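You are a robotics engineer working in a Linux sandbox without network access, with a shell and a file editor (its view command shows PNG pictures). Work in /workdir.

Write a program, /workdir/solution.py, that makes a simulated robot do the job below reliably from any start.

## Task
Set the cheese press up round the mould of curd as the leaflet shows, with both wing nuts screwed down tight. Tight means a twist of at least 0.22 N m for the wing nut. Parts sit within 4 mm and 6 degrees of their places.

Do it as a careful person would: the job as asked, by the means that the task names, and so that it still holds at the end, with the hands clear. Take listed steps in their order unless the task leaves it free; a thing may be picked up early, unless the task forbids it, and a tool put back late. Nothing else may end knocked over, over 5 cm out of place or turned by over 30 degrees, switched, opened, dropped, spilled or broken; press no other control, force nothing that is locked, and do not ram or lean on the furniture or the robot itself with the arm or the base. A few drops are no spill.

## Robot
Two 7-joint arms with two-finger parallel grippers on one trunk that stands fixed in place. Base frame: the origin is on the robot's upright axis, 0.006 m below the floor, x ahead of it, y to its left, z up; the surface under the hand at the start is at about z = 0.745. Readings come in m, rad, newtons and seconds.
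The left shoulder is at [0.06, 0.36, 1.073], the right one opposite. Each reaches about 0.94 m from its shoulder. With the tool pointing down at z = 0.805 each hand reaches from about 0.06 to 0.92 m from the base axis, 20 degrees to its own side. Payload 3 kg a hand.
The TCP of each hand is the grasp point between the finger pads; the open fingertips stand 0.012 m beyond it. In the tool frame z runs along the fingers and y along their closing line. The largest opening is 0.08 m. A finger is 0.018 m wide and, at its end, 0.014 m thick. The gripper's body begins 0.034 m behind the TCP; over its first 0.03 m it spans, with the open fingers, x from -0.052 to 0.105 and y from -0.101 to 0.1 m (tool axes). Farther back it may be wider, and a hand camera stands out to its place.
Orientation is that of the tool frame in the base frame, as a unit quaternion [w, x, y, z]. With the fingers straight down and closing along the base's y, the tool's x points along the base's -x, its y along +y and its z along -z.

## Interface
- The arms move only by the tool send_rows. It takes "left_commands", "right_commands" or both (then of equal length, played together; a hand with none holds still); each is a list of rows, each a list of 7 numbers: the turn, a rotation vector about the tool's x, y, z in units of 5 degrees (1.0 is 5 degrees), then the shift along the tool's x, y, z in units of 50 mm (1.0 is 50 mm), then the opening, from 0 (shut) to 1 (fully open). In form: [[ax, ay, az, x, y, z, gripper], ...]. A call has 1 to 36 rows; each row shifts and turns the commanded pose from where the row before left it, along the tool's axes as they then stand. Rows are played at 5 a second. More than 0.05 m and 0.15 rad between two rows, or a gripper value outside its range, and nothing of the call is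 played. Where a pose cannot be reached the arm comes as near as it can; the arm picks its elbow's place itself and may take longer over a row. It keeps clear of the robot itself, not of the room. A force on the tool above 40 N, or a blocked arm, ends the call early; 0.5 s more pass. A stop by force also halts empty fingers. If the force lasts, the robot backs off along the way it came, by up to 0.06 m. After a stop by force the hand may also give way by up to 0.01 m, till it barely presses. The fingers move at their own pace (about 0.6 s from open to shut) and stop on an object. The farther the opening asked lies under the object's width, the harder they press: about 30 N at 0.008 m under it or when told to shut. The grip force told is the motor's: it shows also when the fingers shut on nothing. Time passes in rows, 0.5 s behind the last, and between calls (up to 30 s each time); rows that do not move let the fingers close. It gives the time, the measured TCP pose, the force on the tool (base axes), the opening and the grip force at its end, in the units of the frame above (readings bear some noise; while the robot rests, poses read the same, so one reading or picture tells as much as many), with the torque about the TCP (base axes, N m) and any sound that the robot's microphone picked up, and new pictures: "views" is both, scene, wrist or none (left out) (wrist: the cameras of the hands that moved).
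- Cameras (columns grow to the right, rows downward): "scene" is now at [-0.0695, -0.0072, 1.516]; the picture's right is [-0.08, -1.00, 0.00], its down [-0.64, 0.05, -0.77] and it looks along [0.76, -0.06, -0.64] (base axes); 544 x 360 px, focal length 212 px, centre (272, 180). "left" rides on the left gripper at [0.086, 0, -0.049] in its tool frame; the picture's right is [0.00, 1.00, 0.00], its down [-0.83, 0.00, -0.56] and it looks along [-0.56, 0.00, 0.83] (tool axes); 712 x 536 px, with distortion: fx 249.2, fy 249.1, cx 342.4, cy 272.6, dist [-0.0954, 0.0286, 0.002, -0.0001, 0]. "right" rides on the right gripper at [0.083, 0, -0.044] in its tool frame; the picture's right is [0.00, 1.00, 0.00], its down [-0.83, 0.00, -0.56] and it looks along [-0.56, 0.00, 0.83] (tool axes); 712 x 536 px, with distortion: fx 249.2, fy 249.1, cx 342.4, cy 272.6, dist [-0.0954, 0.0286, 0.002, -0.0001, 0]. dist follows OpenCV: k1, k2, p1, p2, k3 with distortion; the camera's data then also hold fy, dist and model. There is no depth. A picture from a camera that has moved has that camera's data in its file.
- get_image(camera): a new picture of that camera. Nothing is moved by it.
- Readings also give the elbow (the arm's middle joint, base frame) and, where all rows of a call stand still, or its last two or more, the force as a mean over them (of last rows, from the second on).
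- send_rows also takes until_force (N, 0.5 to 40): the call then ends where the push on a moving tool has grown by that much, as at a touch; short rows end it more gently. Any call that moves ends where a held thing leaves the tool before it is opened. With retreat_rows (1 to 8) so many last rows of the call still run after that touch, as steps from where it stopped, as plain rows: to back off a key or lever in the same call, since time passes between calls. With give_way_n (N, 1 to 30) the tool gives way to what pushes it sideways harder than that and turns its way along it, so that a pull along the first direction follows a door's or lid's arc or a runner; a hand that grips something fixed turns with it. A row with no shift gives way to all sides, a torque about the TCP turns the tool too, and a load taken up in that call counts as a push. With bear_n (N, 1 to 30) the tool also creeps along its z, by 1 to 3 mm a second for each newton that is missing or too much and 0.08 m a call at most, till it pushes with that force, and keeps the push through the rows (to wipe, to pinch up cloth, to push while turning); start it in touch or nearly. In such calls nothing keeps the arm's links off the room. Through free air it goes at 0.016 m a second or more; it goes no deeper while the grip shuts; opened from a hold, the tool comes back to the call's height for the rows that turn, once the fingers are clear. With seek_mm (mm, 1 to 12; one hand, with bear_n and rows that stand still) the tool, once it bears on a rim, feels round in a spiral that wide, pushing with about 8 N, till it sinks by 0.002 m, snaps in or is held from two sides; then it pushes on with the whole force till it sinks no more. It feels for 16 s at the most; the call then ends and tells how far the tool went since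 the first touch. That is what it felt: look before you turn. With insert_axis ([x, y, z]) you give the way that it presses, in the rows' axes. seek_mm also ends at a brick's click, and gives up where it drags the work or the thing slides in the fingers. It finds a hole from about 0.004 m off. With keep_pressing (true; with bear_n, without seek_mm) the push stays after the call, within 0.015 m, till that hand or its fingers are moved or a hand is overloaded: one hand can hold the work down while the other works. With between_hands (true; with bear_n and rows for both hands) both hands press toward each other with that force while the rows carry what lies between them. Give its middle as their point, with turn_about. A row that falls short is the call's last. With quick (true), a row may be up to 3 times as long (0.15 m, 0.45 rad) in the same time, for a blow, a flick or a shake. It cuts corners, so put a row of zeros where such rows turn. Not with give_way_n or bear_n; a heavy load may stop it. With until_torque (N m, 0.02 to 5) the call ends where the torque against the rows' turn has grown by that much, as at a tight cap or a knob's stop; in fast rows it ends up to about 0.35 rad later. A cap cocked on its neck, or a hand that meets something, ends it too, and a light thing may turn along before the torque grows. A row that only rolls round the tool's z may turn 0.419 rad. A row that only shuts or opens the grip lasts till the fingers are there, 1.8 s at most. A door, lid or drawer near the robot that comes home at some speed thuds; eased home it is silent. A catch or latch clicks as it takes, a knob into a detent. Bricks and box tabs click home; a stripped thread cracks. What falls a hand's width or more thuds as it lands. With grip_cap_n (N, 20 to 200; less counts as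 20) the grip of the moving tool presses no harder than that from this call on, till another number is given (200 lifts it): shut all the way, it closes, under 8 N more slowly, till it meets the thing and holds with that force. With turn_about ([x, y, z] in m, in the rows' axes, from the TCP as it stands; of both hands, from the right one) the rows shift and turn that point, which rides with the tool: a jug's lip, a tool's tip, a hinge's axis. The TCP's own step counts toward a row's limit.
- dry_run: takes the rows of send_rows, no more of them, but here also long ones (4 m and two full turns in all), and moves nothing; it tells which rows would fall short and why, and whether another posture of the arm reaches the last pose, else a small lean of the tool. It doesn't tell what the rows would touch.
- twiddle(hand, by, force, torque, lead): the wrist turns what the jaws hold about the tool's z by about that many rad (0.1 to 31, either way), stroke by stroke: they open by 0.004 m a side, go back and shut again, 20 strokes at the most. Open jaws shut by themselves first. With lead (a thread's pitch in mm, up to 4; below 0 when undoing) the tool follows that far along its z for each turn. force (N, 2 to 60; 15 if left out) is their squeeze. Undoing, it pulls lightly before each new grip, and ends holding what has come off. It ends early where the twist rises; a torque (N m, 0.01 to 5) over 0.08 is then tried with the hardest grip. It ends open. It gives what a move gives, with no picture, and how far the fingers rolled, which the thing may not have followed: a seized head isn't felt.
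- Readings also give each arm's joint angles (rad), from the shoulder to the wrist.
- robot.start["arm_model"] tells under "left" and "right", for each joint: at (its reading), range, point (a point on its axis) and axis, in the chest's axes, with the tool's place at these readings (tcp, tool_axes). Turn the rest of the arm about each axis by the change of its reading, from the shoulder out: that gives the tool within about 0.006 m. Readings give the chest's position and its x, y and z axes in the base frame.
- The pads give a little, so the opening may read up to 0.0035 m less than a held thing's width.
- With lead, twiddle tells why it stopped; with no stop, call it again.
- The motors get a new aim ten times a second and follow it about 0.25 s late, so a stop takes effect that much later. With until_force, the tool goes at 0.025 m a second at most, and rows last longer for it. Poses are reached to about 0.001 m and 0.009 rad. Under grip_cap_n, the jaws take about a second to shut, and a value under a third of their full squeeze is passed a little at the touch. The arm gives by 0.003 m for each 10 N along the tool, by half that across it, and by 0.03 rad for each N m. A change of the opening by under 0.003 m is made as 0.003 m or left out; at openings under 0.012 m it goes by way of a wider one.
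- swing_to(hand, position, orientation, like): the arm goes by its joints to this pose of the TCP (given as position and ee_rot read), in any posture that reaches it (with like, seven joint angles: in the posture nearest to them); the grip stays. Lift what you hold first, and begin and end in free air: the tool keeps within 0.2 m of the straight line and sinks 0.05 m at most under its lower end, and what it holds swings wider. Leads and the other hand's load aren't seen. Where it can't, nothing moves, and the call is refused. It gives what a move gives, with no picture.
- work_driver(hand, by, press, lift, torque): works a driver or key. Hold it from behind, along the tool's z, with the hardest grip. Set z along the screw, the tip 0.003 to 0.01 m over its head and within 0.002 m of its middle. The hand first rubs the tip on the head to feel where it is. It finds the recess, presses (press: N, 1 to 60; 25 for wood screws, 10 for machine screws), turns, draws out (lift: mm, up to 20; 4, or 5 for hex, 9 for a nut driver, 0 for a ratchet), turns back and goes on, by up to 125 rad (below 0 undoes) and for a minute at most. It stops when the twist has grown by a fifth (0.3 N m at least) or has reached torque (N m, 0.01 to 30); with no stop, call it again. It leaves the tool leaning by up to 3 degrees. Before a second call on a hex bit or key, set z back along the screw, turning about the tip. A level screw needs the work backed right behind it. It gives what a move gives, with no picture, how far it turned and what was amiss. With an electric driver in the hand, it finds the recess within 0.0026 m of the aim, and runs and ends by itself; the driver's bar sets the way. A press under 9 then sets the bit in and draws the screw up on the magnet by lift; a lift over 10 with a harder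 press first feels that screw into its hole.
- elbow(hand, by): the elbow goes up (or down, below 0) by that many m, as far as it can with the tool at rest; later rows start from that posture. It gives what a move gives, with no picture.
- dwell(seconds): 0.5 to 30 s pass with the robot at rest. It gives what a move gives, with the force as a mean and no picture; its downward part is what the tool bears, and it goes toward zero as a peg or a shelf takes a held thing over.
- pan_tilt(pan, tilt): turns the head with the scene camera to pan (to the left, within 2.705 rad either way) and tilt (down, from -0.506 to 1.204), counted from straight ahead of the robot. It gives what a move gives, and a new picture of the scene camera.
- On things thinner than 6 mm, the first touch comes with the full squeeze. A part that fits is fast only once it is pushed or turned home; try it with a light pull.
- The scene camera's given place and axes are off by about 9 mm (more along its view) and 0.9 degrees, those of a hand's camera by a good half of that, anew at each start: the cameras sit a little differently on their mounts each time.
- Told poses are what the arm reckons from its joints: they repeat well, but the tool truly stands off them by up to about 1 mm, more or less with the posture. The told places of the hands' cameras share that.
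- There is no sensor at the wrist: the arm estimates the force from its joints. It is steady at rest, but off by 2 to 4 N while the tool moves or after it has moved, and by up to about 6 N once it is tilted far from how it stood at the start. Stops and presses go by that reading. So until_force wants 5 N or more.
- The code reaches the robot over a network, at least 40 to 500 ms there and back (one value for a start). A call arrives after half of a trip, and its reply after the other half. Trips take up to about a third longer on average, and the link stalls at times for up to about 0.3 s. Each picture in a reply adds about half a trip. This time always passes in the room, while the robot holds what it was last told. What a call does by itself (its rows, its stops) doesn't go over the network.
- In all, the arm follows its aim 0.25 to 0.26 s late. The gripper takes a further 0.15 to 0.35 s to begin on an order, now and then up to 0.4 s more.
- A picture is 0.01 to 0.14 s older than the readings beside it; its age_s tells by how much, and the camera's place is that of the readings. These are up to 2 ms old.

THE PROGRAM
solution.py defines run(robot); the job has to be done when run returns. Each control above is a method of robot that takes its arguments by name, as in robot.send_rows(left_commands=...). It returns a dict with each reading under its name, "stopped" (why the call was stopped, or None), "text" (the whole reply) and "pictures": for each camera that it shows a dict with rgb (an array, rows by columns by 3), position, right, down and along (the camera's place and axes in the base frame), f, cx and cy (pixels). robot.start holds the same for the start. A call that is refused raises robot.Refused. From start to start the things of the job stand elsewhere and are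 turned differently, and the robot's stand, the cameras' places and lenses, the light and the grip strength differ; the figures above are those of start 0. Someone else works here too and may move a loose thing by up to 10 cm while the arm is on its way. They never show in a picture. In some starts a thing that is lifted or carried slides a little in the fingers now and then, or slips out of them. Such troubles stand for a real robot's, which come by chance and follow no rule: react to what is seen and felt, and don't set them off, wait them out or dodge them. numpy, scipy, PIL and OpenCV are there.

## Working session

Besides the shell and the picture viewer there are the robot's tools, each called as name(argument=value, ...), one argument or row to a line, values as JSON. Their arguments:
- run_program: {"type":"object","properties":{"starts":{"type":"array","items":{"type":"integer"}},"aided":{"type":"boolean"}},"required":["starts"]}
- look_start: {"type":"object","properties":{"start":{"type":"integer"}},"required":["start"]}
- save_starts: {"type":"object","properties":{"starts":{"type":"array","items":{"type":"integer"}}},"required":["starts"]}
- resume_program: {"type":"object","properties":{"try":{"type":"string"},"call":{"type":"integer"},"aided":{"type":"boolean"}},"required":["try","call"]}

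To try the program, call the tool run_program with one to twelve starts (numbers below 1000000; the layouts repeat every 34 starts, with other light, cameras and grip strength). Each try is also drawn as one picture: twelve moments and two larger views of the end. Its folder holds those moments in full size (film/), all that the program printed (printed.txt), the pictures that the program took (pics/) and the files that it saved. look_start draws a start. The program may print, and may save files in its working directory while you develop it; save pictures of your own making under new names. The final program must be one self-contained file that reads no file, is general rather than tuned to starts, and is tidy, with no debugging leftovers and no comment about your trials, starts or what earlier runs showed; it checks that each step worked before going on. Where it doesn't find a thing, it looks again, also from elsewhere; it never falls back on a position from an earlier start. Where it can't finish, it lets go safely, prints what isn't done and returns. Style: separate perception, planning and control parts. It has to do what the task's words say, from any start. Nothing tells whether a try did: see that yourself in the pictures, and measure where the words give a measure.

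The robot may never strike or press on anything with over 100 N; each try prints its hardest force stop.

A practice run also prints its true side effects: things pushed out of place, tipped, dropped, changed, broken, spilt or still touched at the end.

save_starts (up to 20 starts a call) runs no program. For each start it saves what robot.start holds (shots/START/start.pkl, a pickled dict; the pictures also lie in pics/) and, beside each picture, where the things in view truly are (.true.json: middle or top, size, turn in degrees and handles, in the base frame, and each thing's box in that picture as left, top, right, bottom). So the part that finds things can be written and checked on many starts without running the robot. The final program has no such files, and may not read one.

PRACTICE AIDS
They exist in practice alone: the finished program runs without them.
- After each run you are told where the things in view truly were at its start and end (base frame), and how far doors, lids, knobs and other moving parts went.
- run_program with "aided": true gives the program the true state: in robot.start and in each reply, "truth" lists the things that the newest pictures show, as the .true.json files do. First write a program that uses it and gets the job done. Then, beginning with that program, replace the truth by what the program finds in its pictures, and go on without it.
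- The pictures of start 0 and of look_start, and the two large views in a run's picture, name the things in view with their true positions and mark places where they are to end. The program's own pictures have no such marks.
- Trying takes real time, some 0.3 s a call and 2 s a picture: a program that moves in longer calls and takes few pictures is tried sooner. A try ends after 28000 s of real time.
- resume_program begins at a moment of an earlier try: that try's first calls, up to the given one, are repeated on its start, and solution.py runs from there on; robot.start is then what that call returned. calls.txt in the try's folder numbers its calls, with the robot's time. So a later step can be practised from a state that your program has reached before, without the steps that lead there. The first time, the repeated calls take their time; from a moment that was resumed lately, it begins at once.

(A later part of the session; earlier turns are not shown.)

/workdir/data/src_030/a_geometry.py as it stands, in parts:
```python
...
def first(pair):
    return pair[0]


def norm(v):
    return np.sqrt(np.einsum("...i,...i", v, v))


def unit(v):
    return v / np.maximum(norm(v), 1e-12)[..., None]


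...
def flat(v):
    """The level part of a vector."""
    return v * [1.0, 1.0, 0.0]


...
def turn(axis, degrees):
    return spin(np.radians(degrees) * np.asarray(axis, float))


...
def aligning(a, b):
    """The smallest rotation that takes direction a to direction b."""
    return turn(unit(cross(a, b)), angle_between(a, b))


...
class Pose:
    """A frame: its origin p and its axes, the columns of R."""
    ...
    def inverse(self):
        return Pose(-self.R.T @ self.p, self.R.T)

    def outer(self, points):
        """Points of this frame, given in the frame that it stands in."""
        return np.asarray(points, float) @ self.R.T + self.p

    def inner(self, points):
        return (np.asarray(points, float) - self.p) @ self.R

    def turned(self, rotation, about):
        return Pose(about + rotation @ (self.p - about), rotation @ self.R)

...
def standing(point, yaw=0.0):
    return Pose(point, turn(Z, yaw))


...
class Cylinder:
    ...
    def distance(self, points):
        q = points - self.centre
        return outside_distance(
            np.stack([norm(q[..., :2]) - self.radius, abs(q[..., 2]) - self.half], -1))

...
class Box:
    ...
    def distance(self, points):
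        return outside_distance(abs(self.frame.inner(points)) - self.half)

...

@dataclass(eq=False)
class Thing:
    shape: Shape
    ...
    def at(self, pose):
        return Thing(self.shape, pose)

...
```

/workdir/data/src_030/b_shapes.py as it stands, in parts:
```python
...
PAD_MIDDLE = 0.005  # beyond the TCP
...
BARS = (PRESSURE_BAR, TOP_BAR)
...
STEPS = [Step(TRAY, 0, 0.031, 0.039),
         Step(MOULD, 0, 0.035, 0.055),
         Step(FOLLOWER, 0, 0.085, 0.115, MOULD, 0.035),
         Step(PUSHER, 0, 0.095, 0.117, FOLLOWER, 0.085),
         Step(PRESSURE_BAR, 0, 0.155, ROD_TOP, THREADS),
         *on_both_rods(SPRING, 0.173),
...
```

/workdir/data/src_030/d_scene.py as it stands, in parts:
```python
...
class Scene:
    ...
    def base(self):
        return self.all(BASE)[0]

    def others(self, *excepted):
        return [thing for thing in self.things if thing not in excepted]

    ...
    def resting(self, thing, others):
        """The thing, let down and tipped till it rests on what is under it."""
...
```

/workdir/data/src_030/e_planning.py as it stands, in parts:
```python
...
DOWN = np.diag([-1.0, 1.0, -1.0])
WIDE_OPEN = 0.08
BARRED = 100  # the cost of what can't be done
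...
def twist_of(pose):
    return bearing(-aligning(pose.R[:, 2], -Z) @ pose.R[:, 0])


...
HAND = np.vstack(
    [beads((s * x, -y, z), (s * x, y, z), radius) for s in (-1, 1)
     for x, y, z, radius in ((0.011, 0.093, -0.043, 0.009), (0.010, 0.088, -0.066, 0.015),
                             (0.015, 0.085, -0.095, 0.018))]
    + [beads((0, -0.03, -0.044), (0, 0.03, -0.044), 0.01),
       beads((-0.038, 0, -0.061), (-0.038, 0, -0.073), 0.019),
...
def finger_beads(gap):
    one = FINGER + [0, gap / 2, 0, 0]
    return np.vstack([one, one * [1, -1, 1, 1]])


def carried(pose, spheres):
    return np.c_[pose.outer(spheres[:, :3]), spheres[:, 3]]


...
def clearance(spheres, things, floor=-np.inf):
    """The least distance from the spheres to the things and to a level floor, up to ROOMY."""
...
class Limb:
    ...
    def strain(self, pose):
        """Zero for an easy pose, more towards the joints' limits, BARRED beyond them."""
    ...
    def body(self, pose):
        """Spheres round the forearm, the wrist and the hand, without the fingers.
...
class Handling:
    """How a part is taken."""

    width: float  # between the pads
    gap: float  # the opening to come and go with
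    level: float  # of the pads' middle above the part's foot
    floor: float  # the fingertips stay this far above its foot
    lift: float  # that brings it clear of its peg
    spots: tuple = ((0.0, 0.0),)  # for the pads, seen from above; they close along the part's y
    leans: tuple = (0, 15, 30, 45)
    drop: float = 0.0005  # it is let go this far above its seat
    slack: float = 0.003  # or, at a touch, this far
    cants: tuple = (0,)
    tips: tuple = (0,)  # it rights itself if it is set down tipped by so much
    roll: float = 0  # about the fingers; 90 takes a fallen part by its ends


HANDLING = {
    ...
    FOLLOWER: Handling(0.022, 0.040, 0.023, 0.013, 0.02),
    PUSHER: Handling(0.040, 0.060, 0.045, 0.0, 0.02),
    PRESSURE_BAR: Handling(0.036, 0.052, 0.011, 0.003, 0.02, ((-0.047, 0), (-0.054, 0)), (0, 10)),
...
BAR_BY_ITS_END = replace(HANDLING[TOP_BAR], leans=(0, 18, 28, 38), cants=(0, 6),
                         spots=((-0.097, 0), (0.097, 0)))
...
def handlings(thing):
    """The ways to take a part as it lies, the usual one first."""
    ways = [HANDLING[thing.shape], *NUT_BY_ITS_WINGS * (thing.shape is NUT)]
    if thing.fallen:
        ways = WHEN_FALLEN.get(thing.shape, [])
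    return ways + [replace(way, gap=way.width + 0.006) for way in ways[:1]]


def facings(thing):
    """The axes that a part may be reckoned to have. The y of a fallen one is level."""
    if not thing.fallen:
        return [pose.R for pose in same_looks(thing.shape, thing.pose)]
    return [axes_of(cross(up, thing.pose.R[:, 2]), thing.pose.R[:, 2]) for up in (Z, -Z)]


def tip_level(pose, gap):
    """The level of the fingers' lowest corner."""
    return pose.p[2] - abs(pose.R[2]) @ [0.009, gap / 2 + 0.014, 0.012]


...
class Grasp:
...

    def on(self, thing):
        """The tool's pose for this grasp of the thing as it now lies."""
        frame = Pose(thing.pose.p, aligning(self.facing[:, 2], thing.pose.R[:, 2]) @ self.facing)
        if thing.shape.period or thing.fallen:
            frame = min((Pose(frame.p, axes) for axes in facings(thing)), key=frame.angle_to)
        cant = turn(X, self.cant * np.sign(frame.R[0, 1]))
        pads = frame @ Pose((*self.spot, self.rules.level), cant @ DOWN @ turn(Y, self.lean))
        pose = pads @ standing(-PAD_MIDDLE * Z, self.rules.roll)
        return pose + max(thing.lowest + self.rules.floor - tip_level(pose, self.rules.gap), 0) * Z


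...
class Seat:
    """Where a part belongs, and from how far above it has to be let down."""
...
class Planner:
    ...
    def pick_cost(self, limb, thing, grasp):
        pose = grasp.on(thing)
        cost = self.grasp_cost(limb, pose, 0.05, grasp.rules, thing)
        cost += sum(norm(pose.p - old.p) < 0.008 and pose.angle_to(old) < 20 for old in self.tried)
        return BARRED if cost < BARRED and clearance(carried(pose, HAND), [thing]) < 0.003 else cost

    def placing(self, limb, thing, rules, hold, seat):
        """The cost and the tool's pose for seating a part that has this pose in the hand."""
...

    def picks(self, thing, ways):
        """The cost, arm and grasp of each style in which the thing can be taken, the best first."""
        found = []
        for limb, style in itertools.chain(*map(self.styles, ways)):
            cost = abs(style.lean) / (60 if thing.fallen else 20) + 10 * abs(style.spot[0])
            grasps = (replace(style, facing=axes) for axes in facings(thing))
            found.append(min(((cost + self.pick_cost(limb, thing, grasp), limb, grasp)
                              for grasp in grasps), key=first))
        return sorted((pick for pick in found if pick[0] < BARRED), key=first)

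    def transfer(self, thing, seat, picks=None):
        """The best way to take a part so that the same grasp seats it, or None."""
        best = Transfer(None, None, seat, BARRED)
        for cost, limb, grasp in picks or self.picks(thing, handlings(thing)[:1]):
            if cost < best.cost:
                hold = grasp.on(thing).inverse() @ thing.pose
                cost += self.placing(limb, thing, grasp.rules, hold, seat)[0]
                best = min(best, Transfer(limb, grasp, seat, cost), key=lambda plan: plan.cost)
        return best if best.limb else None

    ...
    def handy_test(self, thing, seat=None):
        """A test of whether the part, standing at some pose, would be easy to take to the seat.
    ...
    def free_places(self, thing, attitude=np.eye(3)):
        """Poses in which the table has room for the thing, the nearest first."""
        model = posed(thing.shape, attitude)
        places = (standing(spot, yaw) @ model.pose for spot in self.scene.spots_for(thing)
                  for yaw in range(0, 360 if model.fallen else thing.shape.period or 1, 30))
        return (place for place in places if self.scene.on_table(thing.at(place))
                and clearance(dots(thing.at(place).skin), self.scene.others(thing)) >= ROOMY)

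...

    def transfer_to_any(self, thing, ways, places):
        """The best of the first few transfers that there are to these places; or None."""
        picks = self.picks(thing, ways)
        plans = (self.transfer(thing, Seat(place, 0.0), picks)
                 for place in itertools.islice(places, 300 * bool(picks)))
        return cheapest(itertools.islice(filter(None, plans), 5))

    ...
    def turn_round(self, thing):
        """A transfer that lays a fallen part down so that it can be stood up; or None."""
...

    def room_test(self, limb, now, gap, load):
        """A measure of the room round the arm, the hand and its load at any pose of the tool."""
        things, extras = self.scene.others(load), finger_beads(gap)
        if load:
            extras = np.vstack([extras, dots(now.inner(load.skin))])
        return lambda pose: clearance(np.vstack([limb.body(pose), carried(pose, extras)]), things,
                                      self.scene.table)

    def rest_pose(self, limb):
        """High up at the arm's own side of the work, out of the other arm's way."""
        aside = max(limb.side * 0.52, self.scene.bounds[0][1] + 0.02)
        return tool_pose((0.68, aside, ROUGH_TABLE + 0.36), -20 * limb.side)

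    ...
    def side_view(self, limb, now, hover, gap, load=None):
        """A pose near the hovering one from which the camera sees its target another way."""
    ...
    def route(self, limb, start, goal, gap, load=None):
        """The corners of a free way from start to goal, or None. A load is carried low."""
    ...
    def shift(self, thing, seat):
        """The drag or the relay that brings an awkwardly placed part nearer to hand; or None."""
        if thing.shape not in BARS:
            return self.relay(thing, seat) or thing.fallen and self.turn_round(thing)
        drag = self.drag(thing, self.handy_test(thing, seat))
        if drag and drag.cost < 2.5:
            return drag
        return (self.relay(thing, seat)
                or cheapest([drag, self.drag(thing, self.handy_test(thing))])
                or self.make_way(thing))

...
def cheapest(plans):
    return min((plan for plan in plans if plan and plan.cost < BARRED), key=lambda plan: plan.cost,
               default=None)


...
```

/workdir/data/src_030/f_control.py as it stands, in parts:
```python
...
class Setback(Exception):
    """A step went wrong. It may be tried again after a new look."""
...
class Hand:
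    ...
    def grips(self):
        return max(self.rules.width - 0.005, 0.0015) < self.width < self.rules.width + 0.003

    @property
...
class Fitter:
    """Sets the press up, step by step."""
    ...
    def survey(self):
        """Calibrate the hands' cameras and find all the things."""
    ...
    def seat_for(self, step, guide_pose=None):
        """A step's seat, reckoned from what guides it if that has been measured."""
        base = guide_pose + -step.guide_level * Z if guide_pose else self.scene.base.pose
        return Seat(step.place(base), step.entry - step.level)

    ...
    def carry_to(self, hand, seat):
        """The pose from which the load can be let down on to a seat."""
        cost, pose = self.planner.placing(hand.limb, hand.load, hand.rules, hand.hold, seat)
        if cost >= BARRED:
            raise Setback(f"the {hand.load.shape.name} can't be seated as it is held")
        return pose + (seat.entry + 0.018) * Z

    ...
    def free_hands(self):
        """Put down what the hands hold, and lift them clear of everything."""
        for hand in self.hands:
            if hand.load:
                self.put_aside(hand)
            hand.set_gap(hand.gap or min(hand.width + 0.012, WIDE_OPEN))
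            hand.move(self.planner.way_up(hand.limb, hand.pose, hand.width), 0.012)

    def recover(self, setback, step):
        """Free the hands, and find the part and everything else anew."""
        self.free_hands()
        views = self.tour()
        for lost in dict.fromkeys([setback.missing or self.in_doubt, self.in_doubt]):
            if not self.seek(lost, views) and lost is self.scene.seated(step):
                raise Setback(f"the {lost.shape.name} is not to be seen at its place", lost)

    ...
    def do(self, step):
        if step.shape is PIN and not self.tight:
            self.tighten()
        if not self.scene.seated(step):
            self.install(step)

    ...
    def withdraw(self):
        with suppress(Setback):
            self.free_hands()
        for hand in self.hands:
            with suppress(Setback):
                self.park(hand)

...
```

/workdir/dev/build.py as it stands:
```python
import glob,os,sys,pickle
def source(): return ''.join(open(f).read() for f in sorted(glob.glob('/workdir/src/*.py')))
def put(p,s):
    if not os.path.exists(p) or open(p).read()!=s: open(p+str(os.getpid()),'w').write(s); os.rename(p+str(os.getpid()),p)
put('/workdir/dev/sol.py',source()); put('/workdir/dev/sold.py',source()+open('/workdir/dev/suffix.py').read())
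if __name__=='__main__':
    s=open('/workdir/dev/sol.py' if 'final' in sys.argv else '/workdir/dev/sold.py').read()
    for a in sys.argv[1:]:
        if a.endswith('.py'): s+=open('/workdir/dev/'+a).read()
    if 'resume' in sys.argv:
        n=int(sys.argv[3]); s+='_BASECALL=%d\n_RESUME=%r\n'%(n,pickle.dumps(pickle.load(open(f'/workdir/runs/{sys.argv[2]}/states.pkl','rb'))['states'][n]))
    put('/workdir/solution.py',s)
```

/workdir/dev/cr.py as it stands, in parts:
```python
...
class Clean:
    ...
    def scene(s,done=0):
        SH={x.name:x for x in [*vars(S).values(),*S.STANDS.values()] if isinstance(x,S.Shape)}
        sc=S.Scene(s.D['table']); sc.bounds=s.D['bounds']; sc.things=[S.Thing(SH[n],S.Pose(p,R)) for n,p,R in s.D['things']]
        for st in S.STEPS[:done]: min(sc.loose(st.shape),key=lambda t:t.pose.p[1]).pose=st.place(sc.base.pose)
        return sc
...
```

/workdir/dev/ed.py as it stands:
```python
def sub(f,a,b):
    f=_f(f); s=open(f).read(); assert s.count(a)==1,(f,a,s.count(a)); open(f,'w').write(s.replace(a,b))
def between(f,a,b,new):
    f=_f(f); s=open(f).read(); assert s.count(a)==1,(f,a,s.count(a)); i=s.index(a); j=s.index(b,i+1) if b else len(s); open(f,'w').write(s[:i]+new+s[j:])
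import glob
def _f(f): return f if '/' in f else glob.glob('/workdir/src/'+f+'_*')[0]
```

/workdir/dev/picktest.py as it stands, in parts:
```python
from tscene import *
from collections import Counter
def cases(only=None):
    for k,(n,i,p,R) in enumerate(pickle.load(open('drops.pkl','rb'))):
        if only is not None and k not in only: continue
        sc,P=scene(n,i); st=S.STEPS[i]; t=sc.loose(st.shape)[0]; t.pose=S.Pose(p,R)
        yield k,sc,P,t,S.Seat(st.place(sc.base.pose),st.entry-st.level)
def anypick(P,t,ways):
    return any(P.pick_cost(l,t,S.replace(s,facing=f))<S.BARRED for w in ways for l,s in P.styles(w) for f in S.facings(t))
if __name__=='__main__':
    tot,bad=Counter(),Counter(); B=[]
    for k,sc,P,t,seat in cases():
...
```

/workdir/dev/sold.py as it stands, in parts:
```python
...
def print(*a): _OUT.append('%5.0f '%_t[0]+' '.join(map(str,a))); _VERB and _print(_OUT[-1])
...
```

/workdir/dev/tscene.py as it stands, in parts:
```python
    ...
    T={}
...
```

```bash
cd /workdir/dev; cat inject.py droptest.py dsum; cat ../src/c_vision.py | sed -n 60,352p
```

```text
# ---- dev: injected drops
_DROP=[None]; _dice=[None]
_follow=Hand.follow
def _follow2(h,poses,**o):
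    if h.load and _DROP[0] is not None and not o:
        if _DROP[0]>=len(poses): _DROP[0]-=len(poses)
        else:
            k=_DROP[0]; _DROP[0]=None; poses=(poses+poses[-1:]*3)[:k+4]; rows=[]; g=h.width+.007; t=h.load; h.load=None
            for i,(a,b) in enumerate(zip([h.pose,*poses],poses)):
                s=a.inverse()@b; rows.append(np.r_[np.degrees(rotvec(s.R))/5,s.p/.05,(g if i>=k else 0)/WIDE_OPEN].tolist())
            h.order('send_rows',**{h.name+'_commands':rows}); t.pose=h.pose@h.hold; h.gap=g
            print(' DROP',t.shape.name,'row',k,'height %.0f'%(1000*(t.lowest-_F[-1].scene.table)))
            raise Setback('the %s has left the fingers'%t.shape.name)
    return _follow(h,poses,**o)
Hand.follow=_follow2

def _assemble(s):
    s.survey(); dice=np.random.default_rng(int(1e5*s.scene.table)); _mark('drops')(s)
    order=[5,8,10,12,7,6,9,11,4,3,2,1,0] if dice.random()<.5 else [0,1,2,3,4,5,6,8,9,10,11,12,7]
    done=[]
    for i in order:
        step=STEPS[i]; c=[t for t in s.scene.loose(step.shape) if t not in done]
        if not c: continue
        t=min(c,key=lambda t:t.pose.p[1]); done.append(t); s.in_doubt=t; seat=s.seat_for(step); _mark('drop')(s,step); setback=None; drops=0
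        for k in range(4):
            try:
                if setback: print('Looking again:',setback); s.recover(setback)
                hand=s.take(t,s.bring_within_reach(t,seat))
                if drops<1+(i in (10,12)):
                    drops+=1; _DROP[0]=int(dice.integers(0,5)); s.travel(hand,s.carry_to(hand,seat))
                print('RECOVERED',t.shape.name); s.put_aside(hand); setback=None; break
            except Setback as e: setback=e
            except Exception: print(traceback.format_exc()[-700:]); setback=Setback('bug'); break
        if setback:
            print('FAILED',t.shape.name,setback)
            try: s.free_hands()
            except Setback as e: print('stuck',e); return
Fitter.assemble=_assemble
#!/bin/bash
# one line per part of a drop test
for r in "$@"; do echo "## $r"; W=300 ./lg $r | awk '
/== (drop|install|tighten)/{printf "\n%s %s@%s:",$4,$5,$1; next}
/DROP/{printf " D%s",$NF; next}
/relocate/{t=""; if(match($0,/tilt [0-9]+\/[0-9]+/)) t=substr($0,RSTART+5,RLENGTH-5); printf " %s%s",($0~/True/?"+":"-"),t; next}
/ take /{match($0,/tilt [0-9>]+/); s=substr($0,RSTART+5,RLENGTH-5); printf " T%s",(s=="0>0"?"":s); next}
/ slide /{printf " slide"; next}
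/Looking again/{ if($0!~/has left the fingers/ || prev!~/DROP/){sub(/.*Looking again: (the )?/,""); printf " {%s}",$0}; next}
/RECOVERED/{printf " OK"; next}
/FAILED|stuck|Error/{$1=""; printf " !!%s",$0}
{prev=$0}' | sed 's/{[a-z ]* has left the fingers.\?}/{left}/g; s/[a-z ]* is not where it was expected/notthere/g; s/the fingers //g; s/fingers //g'; echo; done
    """What is peculiar to a hand's camera."""

    error: Pose  # how it truly sits, in the frame that the robot tells for it
    grey: np.ndarray = None  # the tint that it gives the table
    place: Pose = None  # of that told frame on the tool


class View:
    """A picture of a hand's camera, with the pose and the opening of that hand."""

    def __init__(self, picture, mount, tool, gap):
        self.picture, self.mount = picture, mount
        axes = np.array([picture["right"], picture["down"], picture["along"]]).T
        self.told = Pose(picture["position"], spin(rotvec(axes)))
        self.hand = Thing(hand_shape(gap),
                          self.told @ mount.place.inverse() if mount.place else tool)
        self.focal = np.array([picture["f"], picture.get("fy", picture["f"])])
        self.centre = np.array([picture["cx"], picture["cy"]])
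        self.lens = np.array(picture.get("dist", np.zeros(5)))
        self.size = np.array(picture["rgb"].shape[1::-1])
        self.load = None  # what the hand holds, where that hides things

    @property
    def eye(self):
        return self.told @ self.mount.error

    @cached_property
    def light(self):
        return blurred((self.picture["rgb"].astype(np.float32) / 255) ** 1.5, 0.7)

    @cached_property
    def tints(self):
        return tints_of(self.picture["rgb"])

    @cached_property
    def oddness(self):
        """From 0 to 1: how much each pixel stands out from its surroundings."""
        around = tints_of(cv2.medianBlur(self.picture["rgb"].astype(np.uint8), 61))
        return 1 - np.exp(-0.5 * norm((self.tints - around) / (0.25, 0.08, 0.14)) ** 2)

    def table_tints(self):
        points = lattice(0.78 + span(0.24, 0.025), span(0.55, 0.025), [ROUGH_TABLE])
        return sample(self.tints, self.project(points[self.shows(points)]))

    @cached_property
    def grey(self):
        """The table's tint in this picture, whose exposure differs a little from the others'."""
        seen = np.vstack([self.table_tints(), np.tile(self.mount.grey, (15, 1))])
        return np.median(seen[norm((seen - self.mount.grey) / COLOURS["table"][1]) < 1.5], axis=0)

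    @cached_property
    def grain(self):
        """For each pixel, the doubled direction across an edge there; near zero with no edge."""
        logs = blurred(np.log(self.light + 0.02), 0.8)
        gx, gy = (cv2.Sobel(logs, -1, *order, scale=1 / 8) for order in ((1, 0), (0, 1)))
        xx, xy, yy = ((a * b).sum(-1) for a, b in ((gx, gx), (gx, gy), (gy, gy)))
        return blurred(np.dstack([xx - yy, 2 * xy]) / (xx + yy + 0.005)[..., None], 0.8)

    def project(self, points):
        """Pixel places; points behind the camera go far outside the picture."""
        q = self.eye.inner(points)
        x, y = (np.clip(q[..., i] / np.maximum(q[..., 2], 1e-6), -3, 3) for i in (0, 1))
        k1, k2, p1, p2, k3 = self.lens
        r = x * x + y * y
        stretch = 1 + r * (k1 + r * (k2 + r * k3)) + 2 * (p1 * y + p2 * x)
        return np.stack([x * stretch + p2 * r, y * stretch + p1 * r], -1) * self.focal + self.centre

    def rays(self, pixels):
        """Directions in the camera's own axes."""
        plain = ((pixels - self.centre) / self.focal)[:, None]
        plain = cv2.undistortPointsIter(plain, np.eye(3), self.lens, None, None, (3, 40, 1e-9))
        return unit(np.c_[plain[:, 0], np.ones(len(plain))])

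    def shows(self, points, things=()):
        """Which of the points are in the picture, and hidden neither by the hand nor by things."""
        eye = self.eye.p
        shown = (abs(self.project(points) - self.size / 2) < self.size / 2 - 6).all(-1)
        sight = unit(points - eye)
        for thing in filter(None, (self.hand, self.load, *things)):
            to = thing.middle - eye
            near = shown & (to @ to - (sight @ to) ** 2 < thing.shape.extent ** 2)
            if near.any():
                shown[near] = ~(thing.hides(eye, points[near], 0.0008, 0.98, coloured=False)
                                | thing.hides(eye, points[near], -0.0005, 0.98, coloured=True))
        return shown

    def shows_plainly(self, thing, others):
        near = norm(self.eye.p - thing.middle) < min(20 * thing.shape.extent, 0.5)
        return near and self.shows(thing.core, others).mean() > 0.7

    def across(self, points, tangents):
        """The pixel places of edge points, and the directions across the edges there."""
        pixels = self.project(points)
        return pixels, unit(self.project(points + 1e-4 * tangents) - pixels)[:, ::-1] * [1, -1]

    def outline(self, thing, others=(), pixels=4):
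        """Points and tangents of the thing's edges that should show."""
        eye = thing.pose.inner(self.eye.p)
        points, tangents = thing.shape.outline(eye, pixels * norm(eye) / self.focal[0])
        points, tangents = thing.pose.outer(points), tangents @ thing.pose.R.T
        shown = self.shows(points, others)
        return points[shown], tangents[shown]

    def nearest_edges(self, points, tangents, reach):
        """For each edge point: the edge in the picture within reach, its normal, its clarity."""
        pixels, normals = self.across(points, tangents)
        steps = span(reach + 1, 0.5)
        light = sample(self.light, pixels[:, None] + steps[:, None] * normals[:, None])
        slope = norm((light[:, 2:] - light[:, :-2]) / (light.mean(1, keepdims=True) + 0.02))
        before, here, after, steps = slope[:, :-2], slope[:, 1:-1], slope[:, 2:], steps[2:-2]
        peaks = here * (here >= before) * (here > after)
        best = (np.sqrt(peaks) * (1 - 0.5 * (steps / reach) ** 2)).argmax(1)
        at = np.arange(len(best)), best
        offset = 0.25 * (after - before)[at] / np.maximum((2 * here - before - after)[at], 1e-6)
        found = pixels + (steps[best] + offset.clip(-0.5, 0.5))[:, None] * normals
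        return found, normals, np.clip((peaks[at] - 0.03) / 0.12, 0, 1)

    def edges_on(self, thing, count=700):
        """Points and tangents of the edges that the picture shows on a thing."""
        pixels = np.argwhere(norm(self.grain) > 0.45)[:, ::-1]
        points, tangents = self.cast(pixels, thing)
        some = slice(None, None, len(points) // count + 1)
        pixels, _, clarity = self.nearest_edges(points[some], tangents[some], 1.5)
        return self.cast(pixels[clarity > 0.5], thing)

    def cast(self, pixels, thing):
        """The points of a thing that these pixels show, and the way that the grain runs there."""
        eye, rays = self.eye, self.rays(pixels) @ self.eye.R.T
        depth = thing.depth(eye.p, rays, 0.0008)
        hit = depth < self.hand.depth(eye.p, rays, 0.002)
        across = np.arctan2(*sample(self.grain, pixels[hit]).T[::-1]) / 2
        along = np.stack([-np.sin(across), np.cos(across)], -1)
        return (eye.p + (depth[hit, None] + 0.0008) * rays[hit],
                unit(self.rays(pixels[hit] + along) @ eye.R.T - rays[hit]))

    def likeness(self, points, colour):
        """From 0 to 1: how like that colour the points look."""
        tints = sample(self.tints, self.project(points)) - self.grey
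        bare = 0 if colour == "steel" else resemblance(tints, "table")
        return resemblance(tints, colour) * (1 - bare)


# Edges of a finger, in mm: along the tool's x, outwards from the pad's face, along the tool's z.
FINGER_EDGES = np.array([
    [(8.7, 1.0, 9.6), (8.7, 9.4, 9.6)], [(8.7, 9.4, 9.6), (8.7, 14.2, 9.6)],
    [(8.7, 14.2, 9.6), (8.7, 14.3, -4.0)], [(8.7, 9.4, 9.6), (8.7, 9.5, -8.4)],
    [(8.7, 7.5, -6.5), (-8.7, 7.7, -6.4)], [(-8.7, 7.0, -5.9), (-8.7, 0.5, -5.7)],
    [(8.7, 14.3, -4.0), (10.4, 26.6, -25.1)], [(-8.7, 7.7, -6.4), (-10.3, 17.1, -22.3)],
]) / 1000


def matched_rays(views):
    """For each pair of views, the rays to features of the room that both show."""
    features = []
    for view in views:
        grey = cv2.cvtColor(view.picture["rgb"], cv2.COLOR_RGB2GRAY)
        above_fingers = int(view.project(view.hand.pose.outer((0, 0, 0.024)))[1])
        keys, marks = cv2.SIFT_create(contrastThreshold=0.015).detectAndCompute(
            grey[:above_fingers], None)
        if len(keys) > 10:
            features.append((view, view.rays(np.array([key.pt for key in keys]) - 0.25),
                             np.sqrt(marks / marks.sum(1, keepdims=True))))
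    for (a, rays_a, marks_a), (b, rays_b, marks_b) in itertools.combinations(features, 2):
        pairs = np.array([(best.queryIdx, best.trainIdx)
                          for best, second in cv2.BFMatcher().knnMatch(marks_a, marks_b, k=2)
                          if best.distance < 0.8 * second.distance])
        if len(pairs) > 5 and norm(a.told.p - b.told.p) > 0.03:
            yield a, b, rays_a[pairs[:, 0]], rays_b[pairs[:, 1]]


def commonest_tint(views):
    seen = np.vstack([view.table_tints() for view in views])[::len(views)]
    company = norm((seen[:, None] - seen) / COLOURS["table"][1]) < 1
    return np.median(seen[company[company.sum(1).argmax()]], axis=0)


def calibrate(views):
    """Find how a camera sits, from views with the hand wide open. Returns how well it fits.

    Rays to the same feature have to meet, and the fingers have to show where they are.
    """
    mount, matches = views[0].mount, list(matched_rays(views))
    mount.grey = commonest_tint(views)
    mean = np.mean([view.picture["rgb"] for view in views], axis=0)
    places = [view.hand.pose.inverse() @ view.told for view in views]
    mount.place = Pose(np.mean([place.p for place in places], axis=0),
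                       Rotation.from_matrix([place.R for place in places]).mean().as_matrix())
    still = View({**views[0].picture, "rgb": mean}, mount, Pose(), 0.08)
    still.told = mount.place
    points, tangents = joined([segment(*((edge + [0, 0.04, 0]) * [1, side, 1]), 0.0015, 0.15)
                               for edge in FINGER_EDGES for side in (-1, 1)])

    def ray_gaps(error):
        mount.error, gaps = Pose(error[:3], spin(error[3:])), [np.zeros(1)]
        for a, b, rays_a, rays_b in matches:
            rays_a, rays_b, line = rays_a @ a.eye.R.T, rays_b @ b.eye.R.T, b.eye.p - a.eye.p
            plane_a, plane_b = np.cross(line, rays_a), np.cross(line, rays_b)
            gaps.append((plane_a * rays_b).sum(1) / np.hypot(norm(plane_a), norm(plane_b)))
        return np.concatenate(gaps) * still.focal[0]

    def solve(error, limit, reach=None):
        good = abs(ray_gaps(error)) < limit
        found, normals, clarity = still.nearest_edges(points, tangents, reach or 1)

        def misfit(trial):
            gaps = ray_gaps(trial)[good]
            edges = ((still.project(points) - found) * normals).sum(1) * clarity * bool(reach)
            return np.r_[gaps, 0.5 * edges, trial / 0.05]

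        return least_squares(misfit, error, loss="cauchy", f_scale=limit / 4, x_scale=0.01).x

    error = solve(solve(np.zeros(6), 12), 4)
    mount.error = Pose(R=spin(error[3:]))
    shifts = lattice(span(0.012, 0.0008), span(0.012, 0.0008), span(0.024, 0.0012))
    error[:3] = shifts[edge_votes(still, points, tangents, -shifts @ still.told.R.T).argmax()]
    for reach in (4, 2, 1.5):
        error = solve(error, 2, reach)
    mount.error = Pose(error[:3], spin(error[3:]))
    return edge_votes(still, points, tangents, np.zeros((1, 3)))[0] / len(points)


def edge_votes(view, points, tangents, shifts):
    """For each shift, about how many of the edge points then lie on edges of their direction."""
    nx, ny = view.across(points, tangents)[1].T
    doubled = np.stack([nx * nx - ny * ny, 2 * nx * ny], -1)
    batches = np.array_split(shifts, len(shifts) // 2000 + 1)
    return np.concatenate([(sample(view.grain, view.project(points + batch[:, None])) * doubled)
                           .sum((1, 2)) for batch in batches])


def search(guesses, views, shifts, others=()):
    """Of the guessed things, each shifted in all the given ways, the one whose edges fit best."""
    results = []
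    for guess in guesses:
        outlines = [view.outline(guess, others, 6) for view in views]
        votes = sum(edge_votes(view, *outline, shifts) for view, outline in zip(views, outlines))
        votes /= sum(len(points) for points, _ in outlines) + 10
        results.append((votes.max(), guess.at(guess.pose + shifts[votes.argmax()])))
    return max(results, key=first)[1]


# How far a fit may shift a thing (m) and turn it (degrees), along and about three axes.
ON_ITS_SUPPORT = (0.01, 0.01, 0, 0, 0, 10)
ABOUT_LEVEL = (0.01, 0.01, 0.0003, 0, 0, 10)
UPRIGHT = (0.01, 0.01, 0.005, 0, 0, 10)
ASKEW = (0.01, 0.01, 0.0007, 3, 3, 10)
PLAY = {IRONWORK: (0.001, 0.001, 0, 0, 0, 0.3), THREADS: (0.0004, 0.0004, 0.0002, 0, 0, 0.1),
        CENTRE_HOLE: (0.001, 0.001, 0.0004, 0, 0, 0.3)}


def fit(thing, views, freedom, others=(), axes=np.eye(3), pivot=None, reaches=(4, 3, 2, 1.5, 1.5)):
    """The thing, moved so that its edges lie on those in the views."""
    scale = np.r_[freedom[:3], np.radians(freedom[3:])]
    pivot = thing.middle if pivot is None else pivot
    change, moved = np.zeros(6), thing
    for reach in reaches:
        rows = []
        for view in views:
            points, tangents = view.outline(moved, others, 3)
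            found, normals, clarity = view.nearest_edges(points, tangents, reach)
            pixels = view.project(points)
            nudges = [*axes.T, *(np.cross(axis, points - pivot) for axis in axes.T)]
            effects = [((view.project(points + 1e-5 * nudge) - pixels) * normals).sum(1) / 1e-5
                       for nudge in nudges]
            gaps = ((found - pixels) * normals).sum(1)
            rows.append((np.transpose(effects) * scale, gaps, clarity))
        effects, gaps, clarity = joined(rows)
        step = np.zeros(6)
        for tolerance in reach * np.array([1, 0.5, 0.35, 0.35]):
            weighted = effects.T * clarity / (1 + ((gaps - effects @ step) / tolerance) ** 2)
            step = np.linalg.solve(weighted @ effects + np.eye(6), weighted @ gaps - change)
        change += step
        shift, twist = (change * scale).reshape(2, 3) @ axes.T
        moved = thing.at(thing.pose.turned(spin(twist), pivot) + shift)
    return moved


def agreement(thing, views, others=()):
    """About the share of the thing's outline that lies on edges in the views."""
    outlines = [view.outline(thing, others) for view in views]
    votes = sum(edge_votes(view, *outline, np.zeros((1, 3)))[0]
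                for view, outline in zip(views, outlines))
    return max(votes, 0) / (4 + sum(len(points) for points, _ in outlines))


def evidence(thing, views, others=()):
    """How well edges and colour bear out that the thing is there: about 1 if it is."""
    core, mark = thing.core, thing.shape.mark
    likes = [view.likeness(core[view.shows(core, others)], mark.colour) for view in views]
    colour = np.interp(np.concatenate([[0.2], *likes]).mean(), [0, 0.25, 0.7], [0, 0.9, 1.05])
    return agreement(thing, views, others) / thing.shape.crispness * colour
```

```bash
cd /workdir/dev && python - <<'E'
from ed import *
sub('e','''    roll: float = 0  # about the fingers; 90 takes a fallen part by its ends
''','''    roll: float = 0  # about the fingers; 90 takes a fallen part by its ends
    give: float = 0.005  # the jaws that hold it may read so much less than its width
''')
sub('e','PUSHER: Handling(0.040, 0.060, 0.045, 0.0, 0.02),','PUSHER: Handling(0.040, 0.060, 0.036, 0.0, 0.02),')
between('e','    def on(self, thing):','@dataclass\nclass Seat:','''    def frame(self, thing):
        """The thing's pose, with those of its axes that are nearest to the reckoned ones."""
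        frame = Pose(thing.pose.p, aligning(self.facing[:, 2], thing.pose.R[:, 2]) @ self.facing)
        if thing.shape.period or thing.fallen:
            return min((Pose(frame.p, axes) for axes in facings(thing)), key=frame.angle_to)
        return frame

    def on(self, thing):
        """The tool's pose for this grasp of the thing as it now lies."""
        frame = self.frame(thing)
        cant = turn(X, self.cant * np.sign(frame.R[0, 1]))
        pads = frame @ Pose((*self.spot, self.rules.level), cant @ DOWN @ turn(Y, self.lean))
        pose = pads @ standing(-PAD_MIDDLE * Z, self.rules.roll)
        return pose + max(thing.lowest + self.rules.floor - tip_level(pose, self.rules.gap), 0) * Z


class Pinch(Grasp):
    """A grasp at a point of a part's axis that takes no heed of how the part is turned."""

    def frame(self, thing):
        return Pose(thing.pose.outer(self.rules.level * Z) - self.rules.level * Z, self.facing)


def pinches(thing, count=3000):
    """Grasps of a small part from all sides, each with a cost for how unsure it is."""
    dice = np.random.default_rng(0)
    for along, yaw, aside, lean in dice.uniform(-1, 1, (count, 4)) * [0.35, 180, 0.008, 68]:
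        level = (0.5 + along) * thing.shape.height
        frame = standing(thing.pose.outer(level * Z), yaw)
        skin = frame.inner(thing.skin)
        width = 2 * abs(skin[abs(skin[:, 0] - aside) < 0.013, 1]).max(initial=0)
        rules = Handling(width, width + 0.007, level, 0.0, 0.025, give=width)
        grasp = Pinch(rules, frame.R, (aside, 0), lean)
        off = max(abs(grasp.on(thing).inner(frame.p) - PAD_MIDDLE * Z) / [0.008, 1, 0.0065])
        if off < 1 and rules.gap < WIDE_OPEN:
            yield 1 + 4 * abs(along) + off + width / thing.shape.extent + abs(lean) / 60, grasp


''')
between('e','    def picks(self, thing, ways):','    def transfer(self, thing, seat, picks=None):','''    def picks(self, thing, ways, spares=()):
        """The cost, arm and grasp of each style in which the thing can be taken, the best first.

        The spares are further grasps to weigh, each with a cost of its own.
        """
        found = [(cost + self.pick_cost(limb, thing, grasp), limb, grasp)
                 for cost, grasp in spares for limb in self.limbs]
        found = sorted(found, key=first)[:20]
        for limb, style in itertools.chain(*map(self.styles, ways)):
            cost = abs(style.lean) / (60 if thing.fallen else 20) + 10 * abs(style.spot[0])
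            grasps = (replace(style, facing=axes) for axes in facings(thing))
            found.append(min(((cost + self.pick_cost(limb, thing, grasp), limb, grasp)
                              for grasp in grasps), key=first))
        return sorted((pick for pick in found if pick[0] < BARRED), key=first)

''')
between('e','    def transfer_to_any(self, thing, ways, places):','    def room_test(self','''    def transfer_to_any(self, thing, picks, places):
        """The best of the first few transfers that there are to these places; or None."""
        plans = (self.transfer(thing, Seat(place, 0.0), picks)
                 for place in itertools.islice(places, 300 * bool(picks)))
        return cheapest(itertools.islice(filter(None, plans), 5))

    def relay(self, thing, seat):
        """A transfer to a free place on the table from which the part is easy to take; or None."""
        places = filter(self.handy_test(thing, seat), self.free_places(thing))
        if thing.shape in BARS:
            return self.transfer_to_any(thing, self.picks(thing, [BAR_BY_ITS_END]), places)
        ways = [replace(way, leans=[lean for lean in way.leans if lean < 80])
                for way in handlings(thing)]
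        return self.transfer_to_any(thing, self.picks(thing, ways), itertools.islice(places, 60))

    def fish_out(self, thing, seat):
        """A transfer, by any grasp, to where a part can be taken or stood up; or None."""
        def promising(place):
            upright = Seat(standing(flat(place.p) + self.scene.table * Z, place.yaw), 0.0)
            return self.transfer(thing.at(place), upright)

        axis = thing.pose.R[:, 2]
        attitude = aligning(axis, unit(flat(axis)) if thing.fallen else Z) @ thing.pose.R
        places = filter(promising if thing.fallen else self.handy_test(thing, seat),
                        self.free_places(thing, attitude))
        picks = self.picks(thing, handlings(thing), pinches(thing))
        return self.transfer_to_any(thing, picks, places)

''')
sub('e','return self.relay(thing, seat) or thing.fallen and self.turn_round(thing)','return self.relay(thing, seat) or self.fish_out(thing, seat)')
sub('f','''        return max(self.rules.width - 0.005, 0.0015) < self.width < self.rules.width + 0.003
''','''        return self.width > 0.0015 and -self.rules.give < self.width - self.rules.width < 0.003
''')
E
python lint.py long; sed -n '/^class Shape/,/def distance/p' ../src/a_geometry.py; sed -n '/^class Cylinder/,/^class Box/p' ../src/a_geometry.py | tail -6
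cat > fulltest.py <<'E'
from picktest import *
a=[int(x) for x in sys.argv[2:]]
only=set(range(*a)) if sys.argv[1]=='r' else set(a)
for k,sc,P,t,seat in cases(only):
    msg='%d %s %s:'%(k,t.shape.name.split()[-1],(1000*sc.base.pose.inner(t.middle)).round().astype(int)); ok=False
    for _ in range(5):
        t0=time.time(); plan=not t.fallen and P.transfer(t,seat); last=plan and plan.cost<4.5
        d=plan if last else P.shift(t,seat)
        if not d and plan: d,last=plan,True
        if not d: msg+=' NONE %.0fs'%(time.time()-t0); break
        g=d.grasp.on(t); hold=g.inverse()@t.pose; c,e=P.placing(d.limb,t,d.grasp.rules,hold,d.seat); t1=time.time(); w=d.grasp.rules
        rest=P.rest_pose(d.limb); hv=g+.045*S.Z; sv=P.side_view(d.limb,rest,hv,w.gap)
        r0=P.route(d.limb,rest,sv,w.gap) and P.route(d.limb,sv,hv,w.gap)
        t.pose=(g+w.lift*S.Z)@hold; r=P.route(d.limb,g+w.lift*S.Z,e+(.018+d.seat.entry)*S.Z,w.width,t); t.pose=e@hold; t.pose=sc.resting(t,sc.others(t)).pose
        msg+=' [%s%s lean%d w%d c%.1f way %d%d ->%.0f %.0f+%.0fs]'%('RL'[d.limb.side>0],'p'*isinstance(d.grasp,S.Pinch),d.grasp.lean,1000*w.width,d.cost,len(r0 or []),len(r or []),t.pose.tilt*(not last),t1-t0,time.time()-t1)
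        if not(r0 and r): msg+=' NOWAY'; break
        if last: ok=True; break
    print(msg,'OK' if ok else 'FAIL',flush=True)
E
python build.py; (timeout 560 python fulltest.py r 0 408 14 > /tmp/a.txt 2>&1 & sleep 3; timeout 560 python fulltest.py r 3 408 14 > /tmp/b.txt 2>&1; wait); cat /tmp/a.txt /tmp/b.txt | grep -c OK;  cat /tmp/a.txt /tmp/b.txt | grep "FAIL\|p lean\|Error"
```

```text
class Shape:
    """Solids, and level rings (centre, radius) that show on them, in a thing's own frame.

    That frame has its origin under the middle of the thing, z up and x along it.
    """

    def __init__(self, name, solids, rings=(), period=0, mark=None, crispness=0.8):
        self.name, self.solids, self.rings = name, solids, rings
        self.crispness = crispness  # the share of its outline that shows as edges in a picture
        self.mark = mark or solids[0]  # the solid whose colour gives the thing away
        alike = [s for s in solids[1:] if s.colour == self.mark.colour]
        skins = [s.skin(0.01) for s in (self.mark, *alike)]
        self.core = np.vstack([0.8 * skin + 0.2 * skin.mean(0) for skin in skins])
        self.period = period  # the turn after which it looks the same; 0 if it is round
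        self.skin = np.vstack([s.skin(0.015) for s in solids])
        self.height = self.skin[:, 2].max()
        self.middle = self.height / 2 * Z
        self.extent = norm(self.skin - self.middle).max()

    def distance(self, points):
    def skin(self, spacing):
        levels = np.linspace(-self.half, self.half, int(2 * self.half / spacing) + 2)
        return np.vstack([circle(self.centre + z * Z, self.radius, spacing)[0] for z in levels])


class Box:
47
42 nut [ 92 -40  36]: [Rp lean-28 w39 c7.8 way 13 ->90 29+1s] [R lean66 w39 c3.9 way 33 ->0 1+0s] [R lean-10 w17 c1.3 way 13 ->0 0+1s] OK
56 pin [25 70 35]: NONE 5s FAIL
126 nut [  23 -101    9]: [Lp lean-10 w34 c5.2 way 13 ->90 21+0s] [L lean-42 w39 c3.6 way 13 ->0 1+0s] [L lean0 w17 c0.4 way 13 ->0 0+0s] OK
140 pin [101 -26  34]: NONE 151s FAIL
210 nut [137 -48   9]: [Lp lean13 w41 c6.7 way 13 ->90 48+4s] [L lean-42 w39 c3.3 way 13 ->0 0+0s] [L lean0 w17 c0.3 way 13 ->0 0+0s] OK
280 spring [145  28  10]: [Rp lean1 w20 c7.4 way 13 ->90 30+0s] [R lean60 w20 c5.0 way 13 ->0 4+0s] [R lean0 w20 c2.3 way 13 ->0 0+0s] OK
308 pin [108 -61  34]: [Lp lean-22 w25 c3.8 way 13 ->86 34+0s] [L lean78 w16 c2.9 way 13 ->0 2+0s] [L lean0 w16 c0.5 way 13 ->0 0+1s] OK
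336 block [ 10 100  40]: NONE 3s FAIL
17 washer [174 -84   1]: NONE 3s FAIL
101 washer [30 66 30]: NONE 2s FAIL
129 pin [83 45 35]: [Rp lean48 w13 c7.6 way 33 ->86 164+1s] [R lean60 w16 c2.6 way 13 ->0 3+0s] [R lean-15 w16 c0.8 way 13 ->0 0+2s] OK
157 block [ -17 -112   19]: [Lp lean-17 w69 c4.7 way 13 ->90 9+1s] [L lean66 w40 c2.1 way 13 ->0 2+1s] [L lean0 w40 c0.4 way 13 ->0 0+4s] OK
185 washer [56 86  2]: NONE 2s FAIL
213 pin [ 92 106   6]: [Rp lean37 w66 c6.4 way 11 ->86 14+0s] [R lean-48 w16 c4.3 way 13 ->0 1+1s] [R lean0 w16 c0.2 way 13 ->0 0+0s] OK
269 washer [ 80 -29  30]: NONE 2s FAIL
297 pin [167 -14   6]: [Rp lean-7 w26 c4.8 way 33 ->86 11+1s] [R lean66 w7 c3.5 way 11 ->0 2+0s] [R lean0 w16 c0.0 way 13 ->0 0+0s] OK
```

```bash
cd /workdir/dev && python - <<'E'
from ed import *
between('e','def pinches(thing, count=3000):','@dataclass\nclass Seat:','''def pinches(thing, count=6000):
    """Grasps of a small part from all sides, each with a cost for how unsure it is."""
    dice = np.random.default_rng(0)
    skin = thing.pose.outer(np.vstack([solid.skin(0.003) for solid in thing.shape.solids]))
    for along, yaw, aside, lean in dice.uniform(-1, 1, (count, 4)) * [0.35, 180, 0.008, 68]:
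        level = (0.5 + along) * thing.shape.height
        frame = standing(thing.pose.outer(level * Z), yaw)
        x, y, _ = frame.inner(skin).T
        width = 2 * abs(y[abs(x - aside) < 0.012]).max(initial=0)
        rules = Handling(width, width + 0.007, level, 0.0, 0.025, give=width)
        grasp = Pinch(rules, frame.R, (aside, 0), lean)
        pose = grasp.on(thing)
        off = max(abs(pose.inner(frame.p) - PAD_MIDDLE * Z) / [0.008, 1, 0.0065])
        if (off < 1 and rules.gap < WIDE_OPEN
                and clearance(carried(pose, HAND), (), thing.lowest) > 0.003):
            yield 3 + 4 * abs(along) + off + width / thing.shape.extent + abs(lean) / 60, grasp


''')
between('e','        axis = thing.pose.R[:, 2]\n        attitude','    def room_test(self','''        axis = thing.pose.R[:, 2]
        attitude = aligning(axis, unit(flat(axis)) if thing.fallen else Z) @ thing.pose.R
        suits = promising if thing.fallen else self.handy_test(thing, seat)
        places = (place for place in self.free_places(thing, attitude)
                  if self.scene.base.distance(place.p) > 0.1 and suits(place))
        picks = self.picks(thing, handlings(thing), pinches(thing))
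        return self.transfer_to_any(thing, picks, places)

''')
E
python lint.py long; python build.py; nohup python fulltest.py r 0 408 2 > /tmp/a.txt 2>&1 &
sleep 3; cd /workdir/dev; nohup python fulltest.py r 1 408 2 > /tmp/b.txt 2>&1 &
sleep 560; wc -l /tmp/a.txt /tmp/b.txt
```

```text
  32 /tmp/a.txt
  45 /tmp/b.txt
  77 total
```

```bash
cd /workdir/dev; cat > droptest2.py <<'E'

_sight=Fitter.sight_seat; _TODROP=[0]
def _sight2(s,hand,step):
    if _TODROP[0]:
        _TODROP[0]-=1; hover=s.carry_to(hand,s.seat_for(step)); n=(norm(flat(hover.p-hand.pose.p))+.6*abs(hover.p-hand.pose.p)[2])/.02
        _DROP[0]=int(n*_dice[0].uniform(.3,1))
    return _sight(s,hand,step)
Fitter.sight_seat=_sight2
def _assemble(s):
    s.survey(); dice=_dice[0]=np.random.default_rng(int(1e5*s.scene.table)); s.tight=True
    for i,step in enumerate(STEPS):
        _DROP[0]=None; _TODROP[0]=int(dice.random()<{3:.4,5:.3,6:.6,8:1,9:.5,10:1,11:1,12:1}.get(i,0)); setback=None; far=0
        for k in range(7):
            try:
                if setback: print('Looking again:',setback); s.recover(setback,step)
                s.do(step); print('RECOVERED'); setback=None; break
            except Setback as e:
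                setback=e; far+='out of reach' in str(e)
                if far>1: break
            except Exception: print(traceback.format_exc()[-700:]); setback=Setback('bug'); break
        if setback:
            print('FAILED',step.shape.name,setback)
            try: s.free_hands()
            except Setback as e: print('stuck',e); return
            if i<8: return
    s.withdraw()
Fitter.assemble=_assemble
E
cat build.py; sleep 500; cat /tmp/a.txt /tmp/b.txt | grep -c OK;  cat /tmp/a.txt /tmp/b.txt | grep "FAIL\|Error"
```

```text
import glob,os,sys,pickle
def source(): return ''.join(open(f).read() for f in sorted(glob.glob('/workdir/src/*.py')))
def put(p,s):
    if not os.path.exists(p) or open(p).read()!=s: open(p+str(os.getpid()),'w').write(s); os.rename(p+str(os.getpid()),p)
put('/workdir/dev/sol.py',source()); put('/workdir/dev/sold.py',source()+open('/workdir/dev/suffix.py').read())
if __name__=='__main__':
    s=open('/workdir/dev/sol.py' if 'final' in sys.argv else '/workdir/dev/sold.py').read()
    for a in sys.argv[1:]:
        if a.endswith('.py'): s+=open('/workdir/dev/'+a).read()
    if 'resume' in sys.argv:
        n=int(sys.argv[3]); s+='_BASECALL=%d\n_RESUME=%r\n'%(n,pickle.dumps(pickle.load(open(f'/workdir/runs/{sys.argv[2]}/states.pkl','rb'))['states'][n]))
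    put('/workdir/solution.py',s)
95
56 pin [25 70 35]: NONE 6s FAIL
58 pin [ 61 -43  35]: NONE 8s FAIL
64 spring [136  14  10]: NONE 8s FAIL
5 washer [-130   -2    2]: NONE 2s FAIL
17 washer [174 -84   1]: NONE 3s FAIL
27 spring [-30 109  10]: NONE 7s FAIL
41 washer [74 29 30]: NONE 2s FAIL
53 washer [-107   30   30]: NONE 3s FAIL
63 spring [14 91 10]: NONE 7s FAIL
65 washer [131 -28   2]: NONE 3s FAIL
89 washer [68 85  2]: NONE 2s FAIL
101 washer [30 66 30]: NONE 2s FAIL
103 nut [166  17  14]: NONE 187s FAIL
113 washer [131  45   2]: NONE 2s FAIL
```

```bash
cd /workdir/dev; python - <<'E'
from picktest import *
for k,sc,P,t,seat in cases({5,17,41,53,113,58,56,64,103}):
    G=list(S.pinches(t,3000)); o=[]; oth=sc.others(t)
    for c,g in G:
        p=g.on(t)
        for l in P.limbs:
            if max(l.strain(p),l.strain(p+.05*S.Z))>=100: continue
            bt=S.flat(p.outer(0.012*S.Z))+S.tip_level(p,g.rules.gap)*S.Z; bes=[x for x in oth if x.distance(bt)>.003]
            fi=S.clearance(S.carried(p,S.finger_beads(g.rules.gap)),bes)
            if fi<-.004: continue
            b=[S.clearance(l.body(p+h*S.Z),oth,sc.table) for h in (0,.025,.05)]
            o.append((min(min(b)-.002,fi-.001),min(min(b[:2])-.002,fi-.001),'RL'[l.side>0],round(g.lean),round(S.twist_of(p)),np.round(1000*np.array(b)),round(1000*fi)))
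    print(k,t.shape.name,len(G),max(o,key=lambda x:x[0])[2:],max(o,key=lambda x:x[1])[2:],sum(x[0]>0 for x in o))
E
```

```text
Traceback (most recent call last):
  File "<stdin>", line 13, in <module>
ValueError: max() iterable argument is empty
```

```bash
cd /workdir/dev; cat > why2.py <<'E'
from picktest import *
for k,sc,P,t,seat in cases({int(a) for a in sys.argv[1:]}):
    G=list(S.pinches(t,3000)); o=[(-9,-9)]; oth=sc.others(t)
    for c,g in G:
        p=g.on(t)
        for l in P.limbs:
            if max(l.strain(p),l.strain(p+.05*S.Z))>=100: continue
            bt=S.flat(p.outer(0.012*S.Z))+S.tip_level(p,g.rules.gap)*S.Z; bes=[x for x in oth if x.distance(bt)>.003]
            fi=S.clearance(S.carried(p,S.finger_beads(g.rules.gap)),bes)
            if fi<-.004: continue
            b=[S.clearance(l.body(p+h*S.Z),oth,sc.table) for h in (0,.025,.05)]
            o.append((min(min(b)-.002,fi-.001),min(min(b[:2])-.002,fi-.001),'RL'[l.side>0],round(g.lean),round(S.twist_of(p)),np.round(1000*np.array(b)),round(1000*fi)))
    print(k,t.shape.name,len(G),max(o,key=lambda x:x[0])[2:],max(o,key=lambda x:x[1])[2:],sum(x[0]>0 for x in o))
E
python why2.py 5 17 41 53 113 58 56 64 103
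```

```text
5 steel washer 0 () () 0
17 steel washer 0 () () 0
41 steel washer 0 () () 0
53 steel washer 0 () () 0
56 gauge pin 1130 ('R', 51, -68, array([-6., -5., -5.]), -2) ('R', 51, -68, array([-6., -5., -5.]), -2) 0
58 gauge pin 1189 ('R', -29, 72, array([ 6., -2., -5.]), 28) ('R', -29, 70, array([ 6., -1., -8.]), 23) 0
64 press spring 1834 ('R', -13, 77, array([3., 6., 2.]), 6) ('R', -11, 83, array([ 4.,  4., -5.]), 5) 0
103 wing nut 1905 ('R', 42, -114, array([12., 19., 21.]), 12) ('R', 42, -114, array([12., 19., 21.]), 12) 45
113 steel washer 0 () () 0
```

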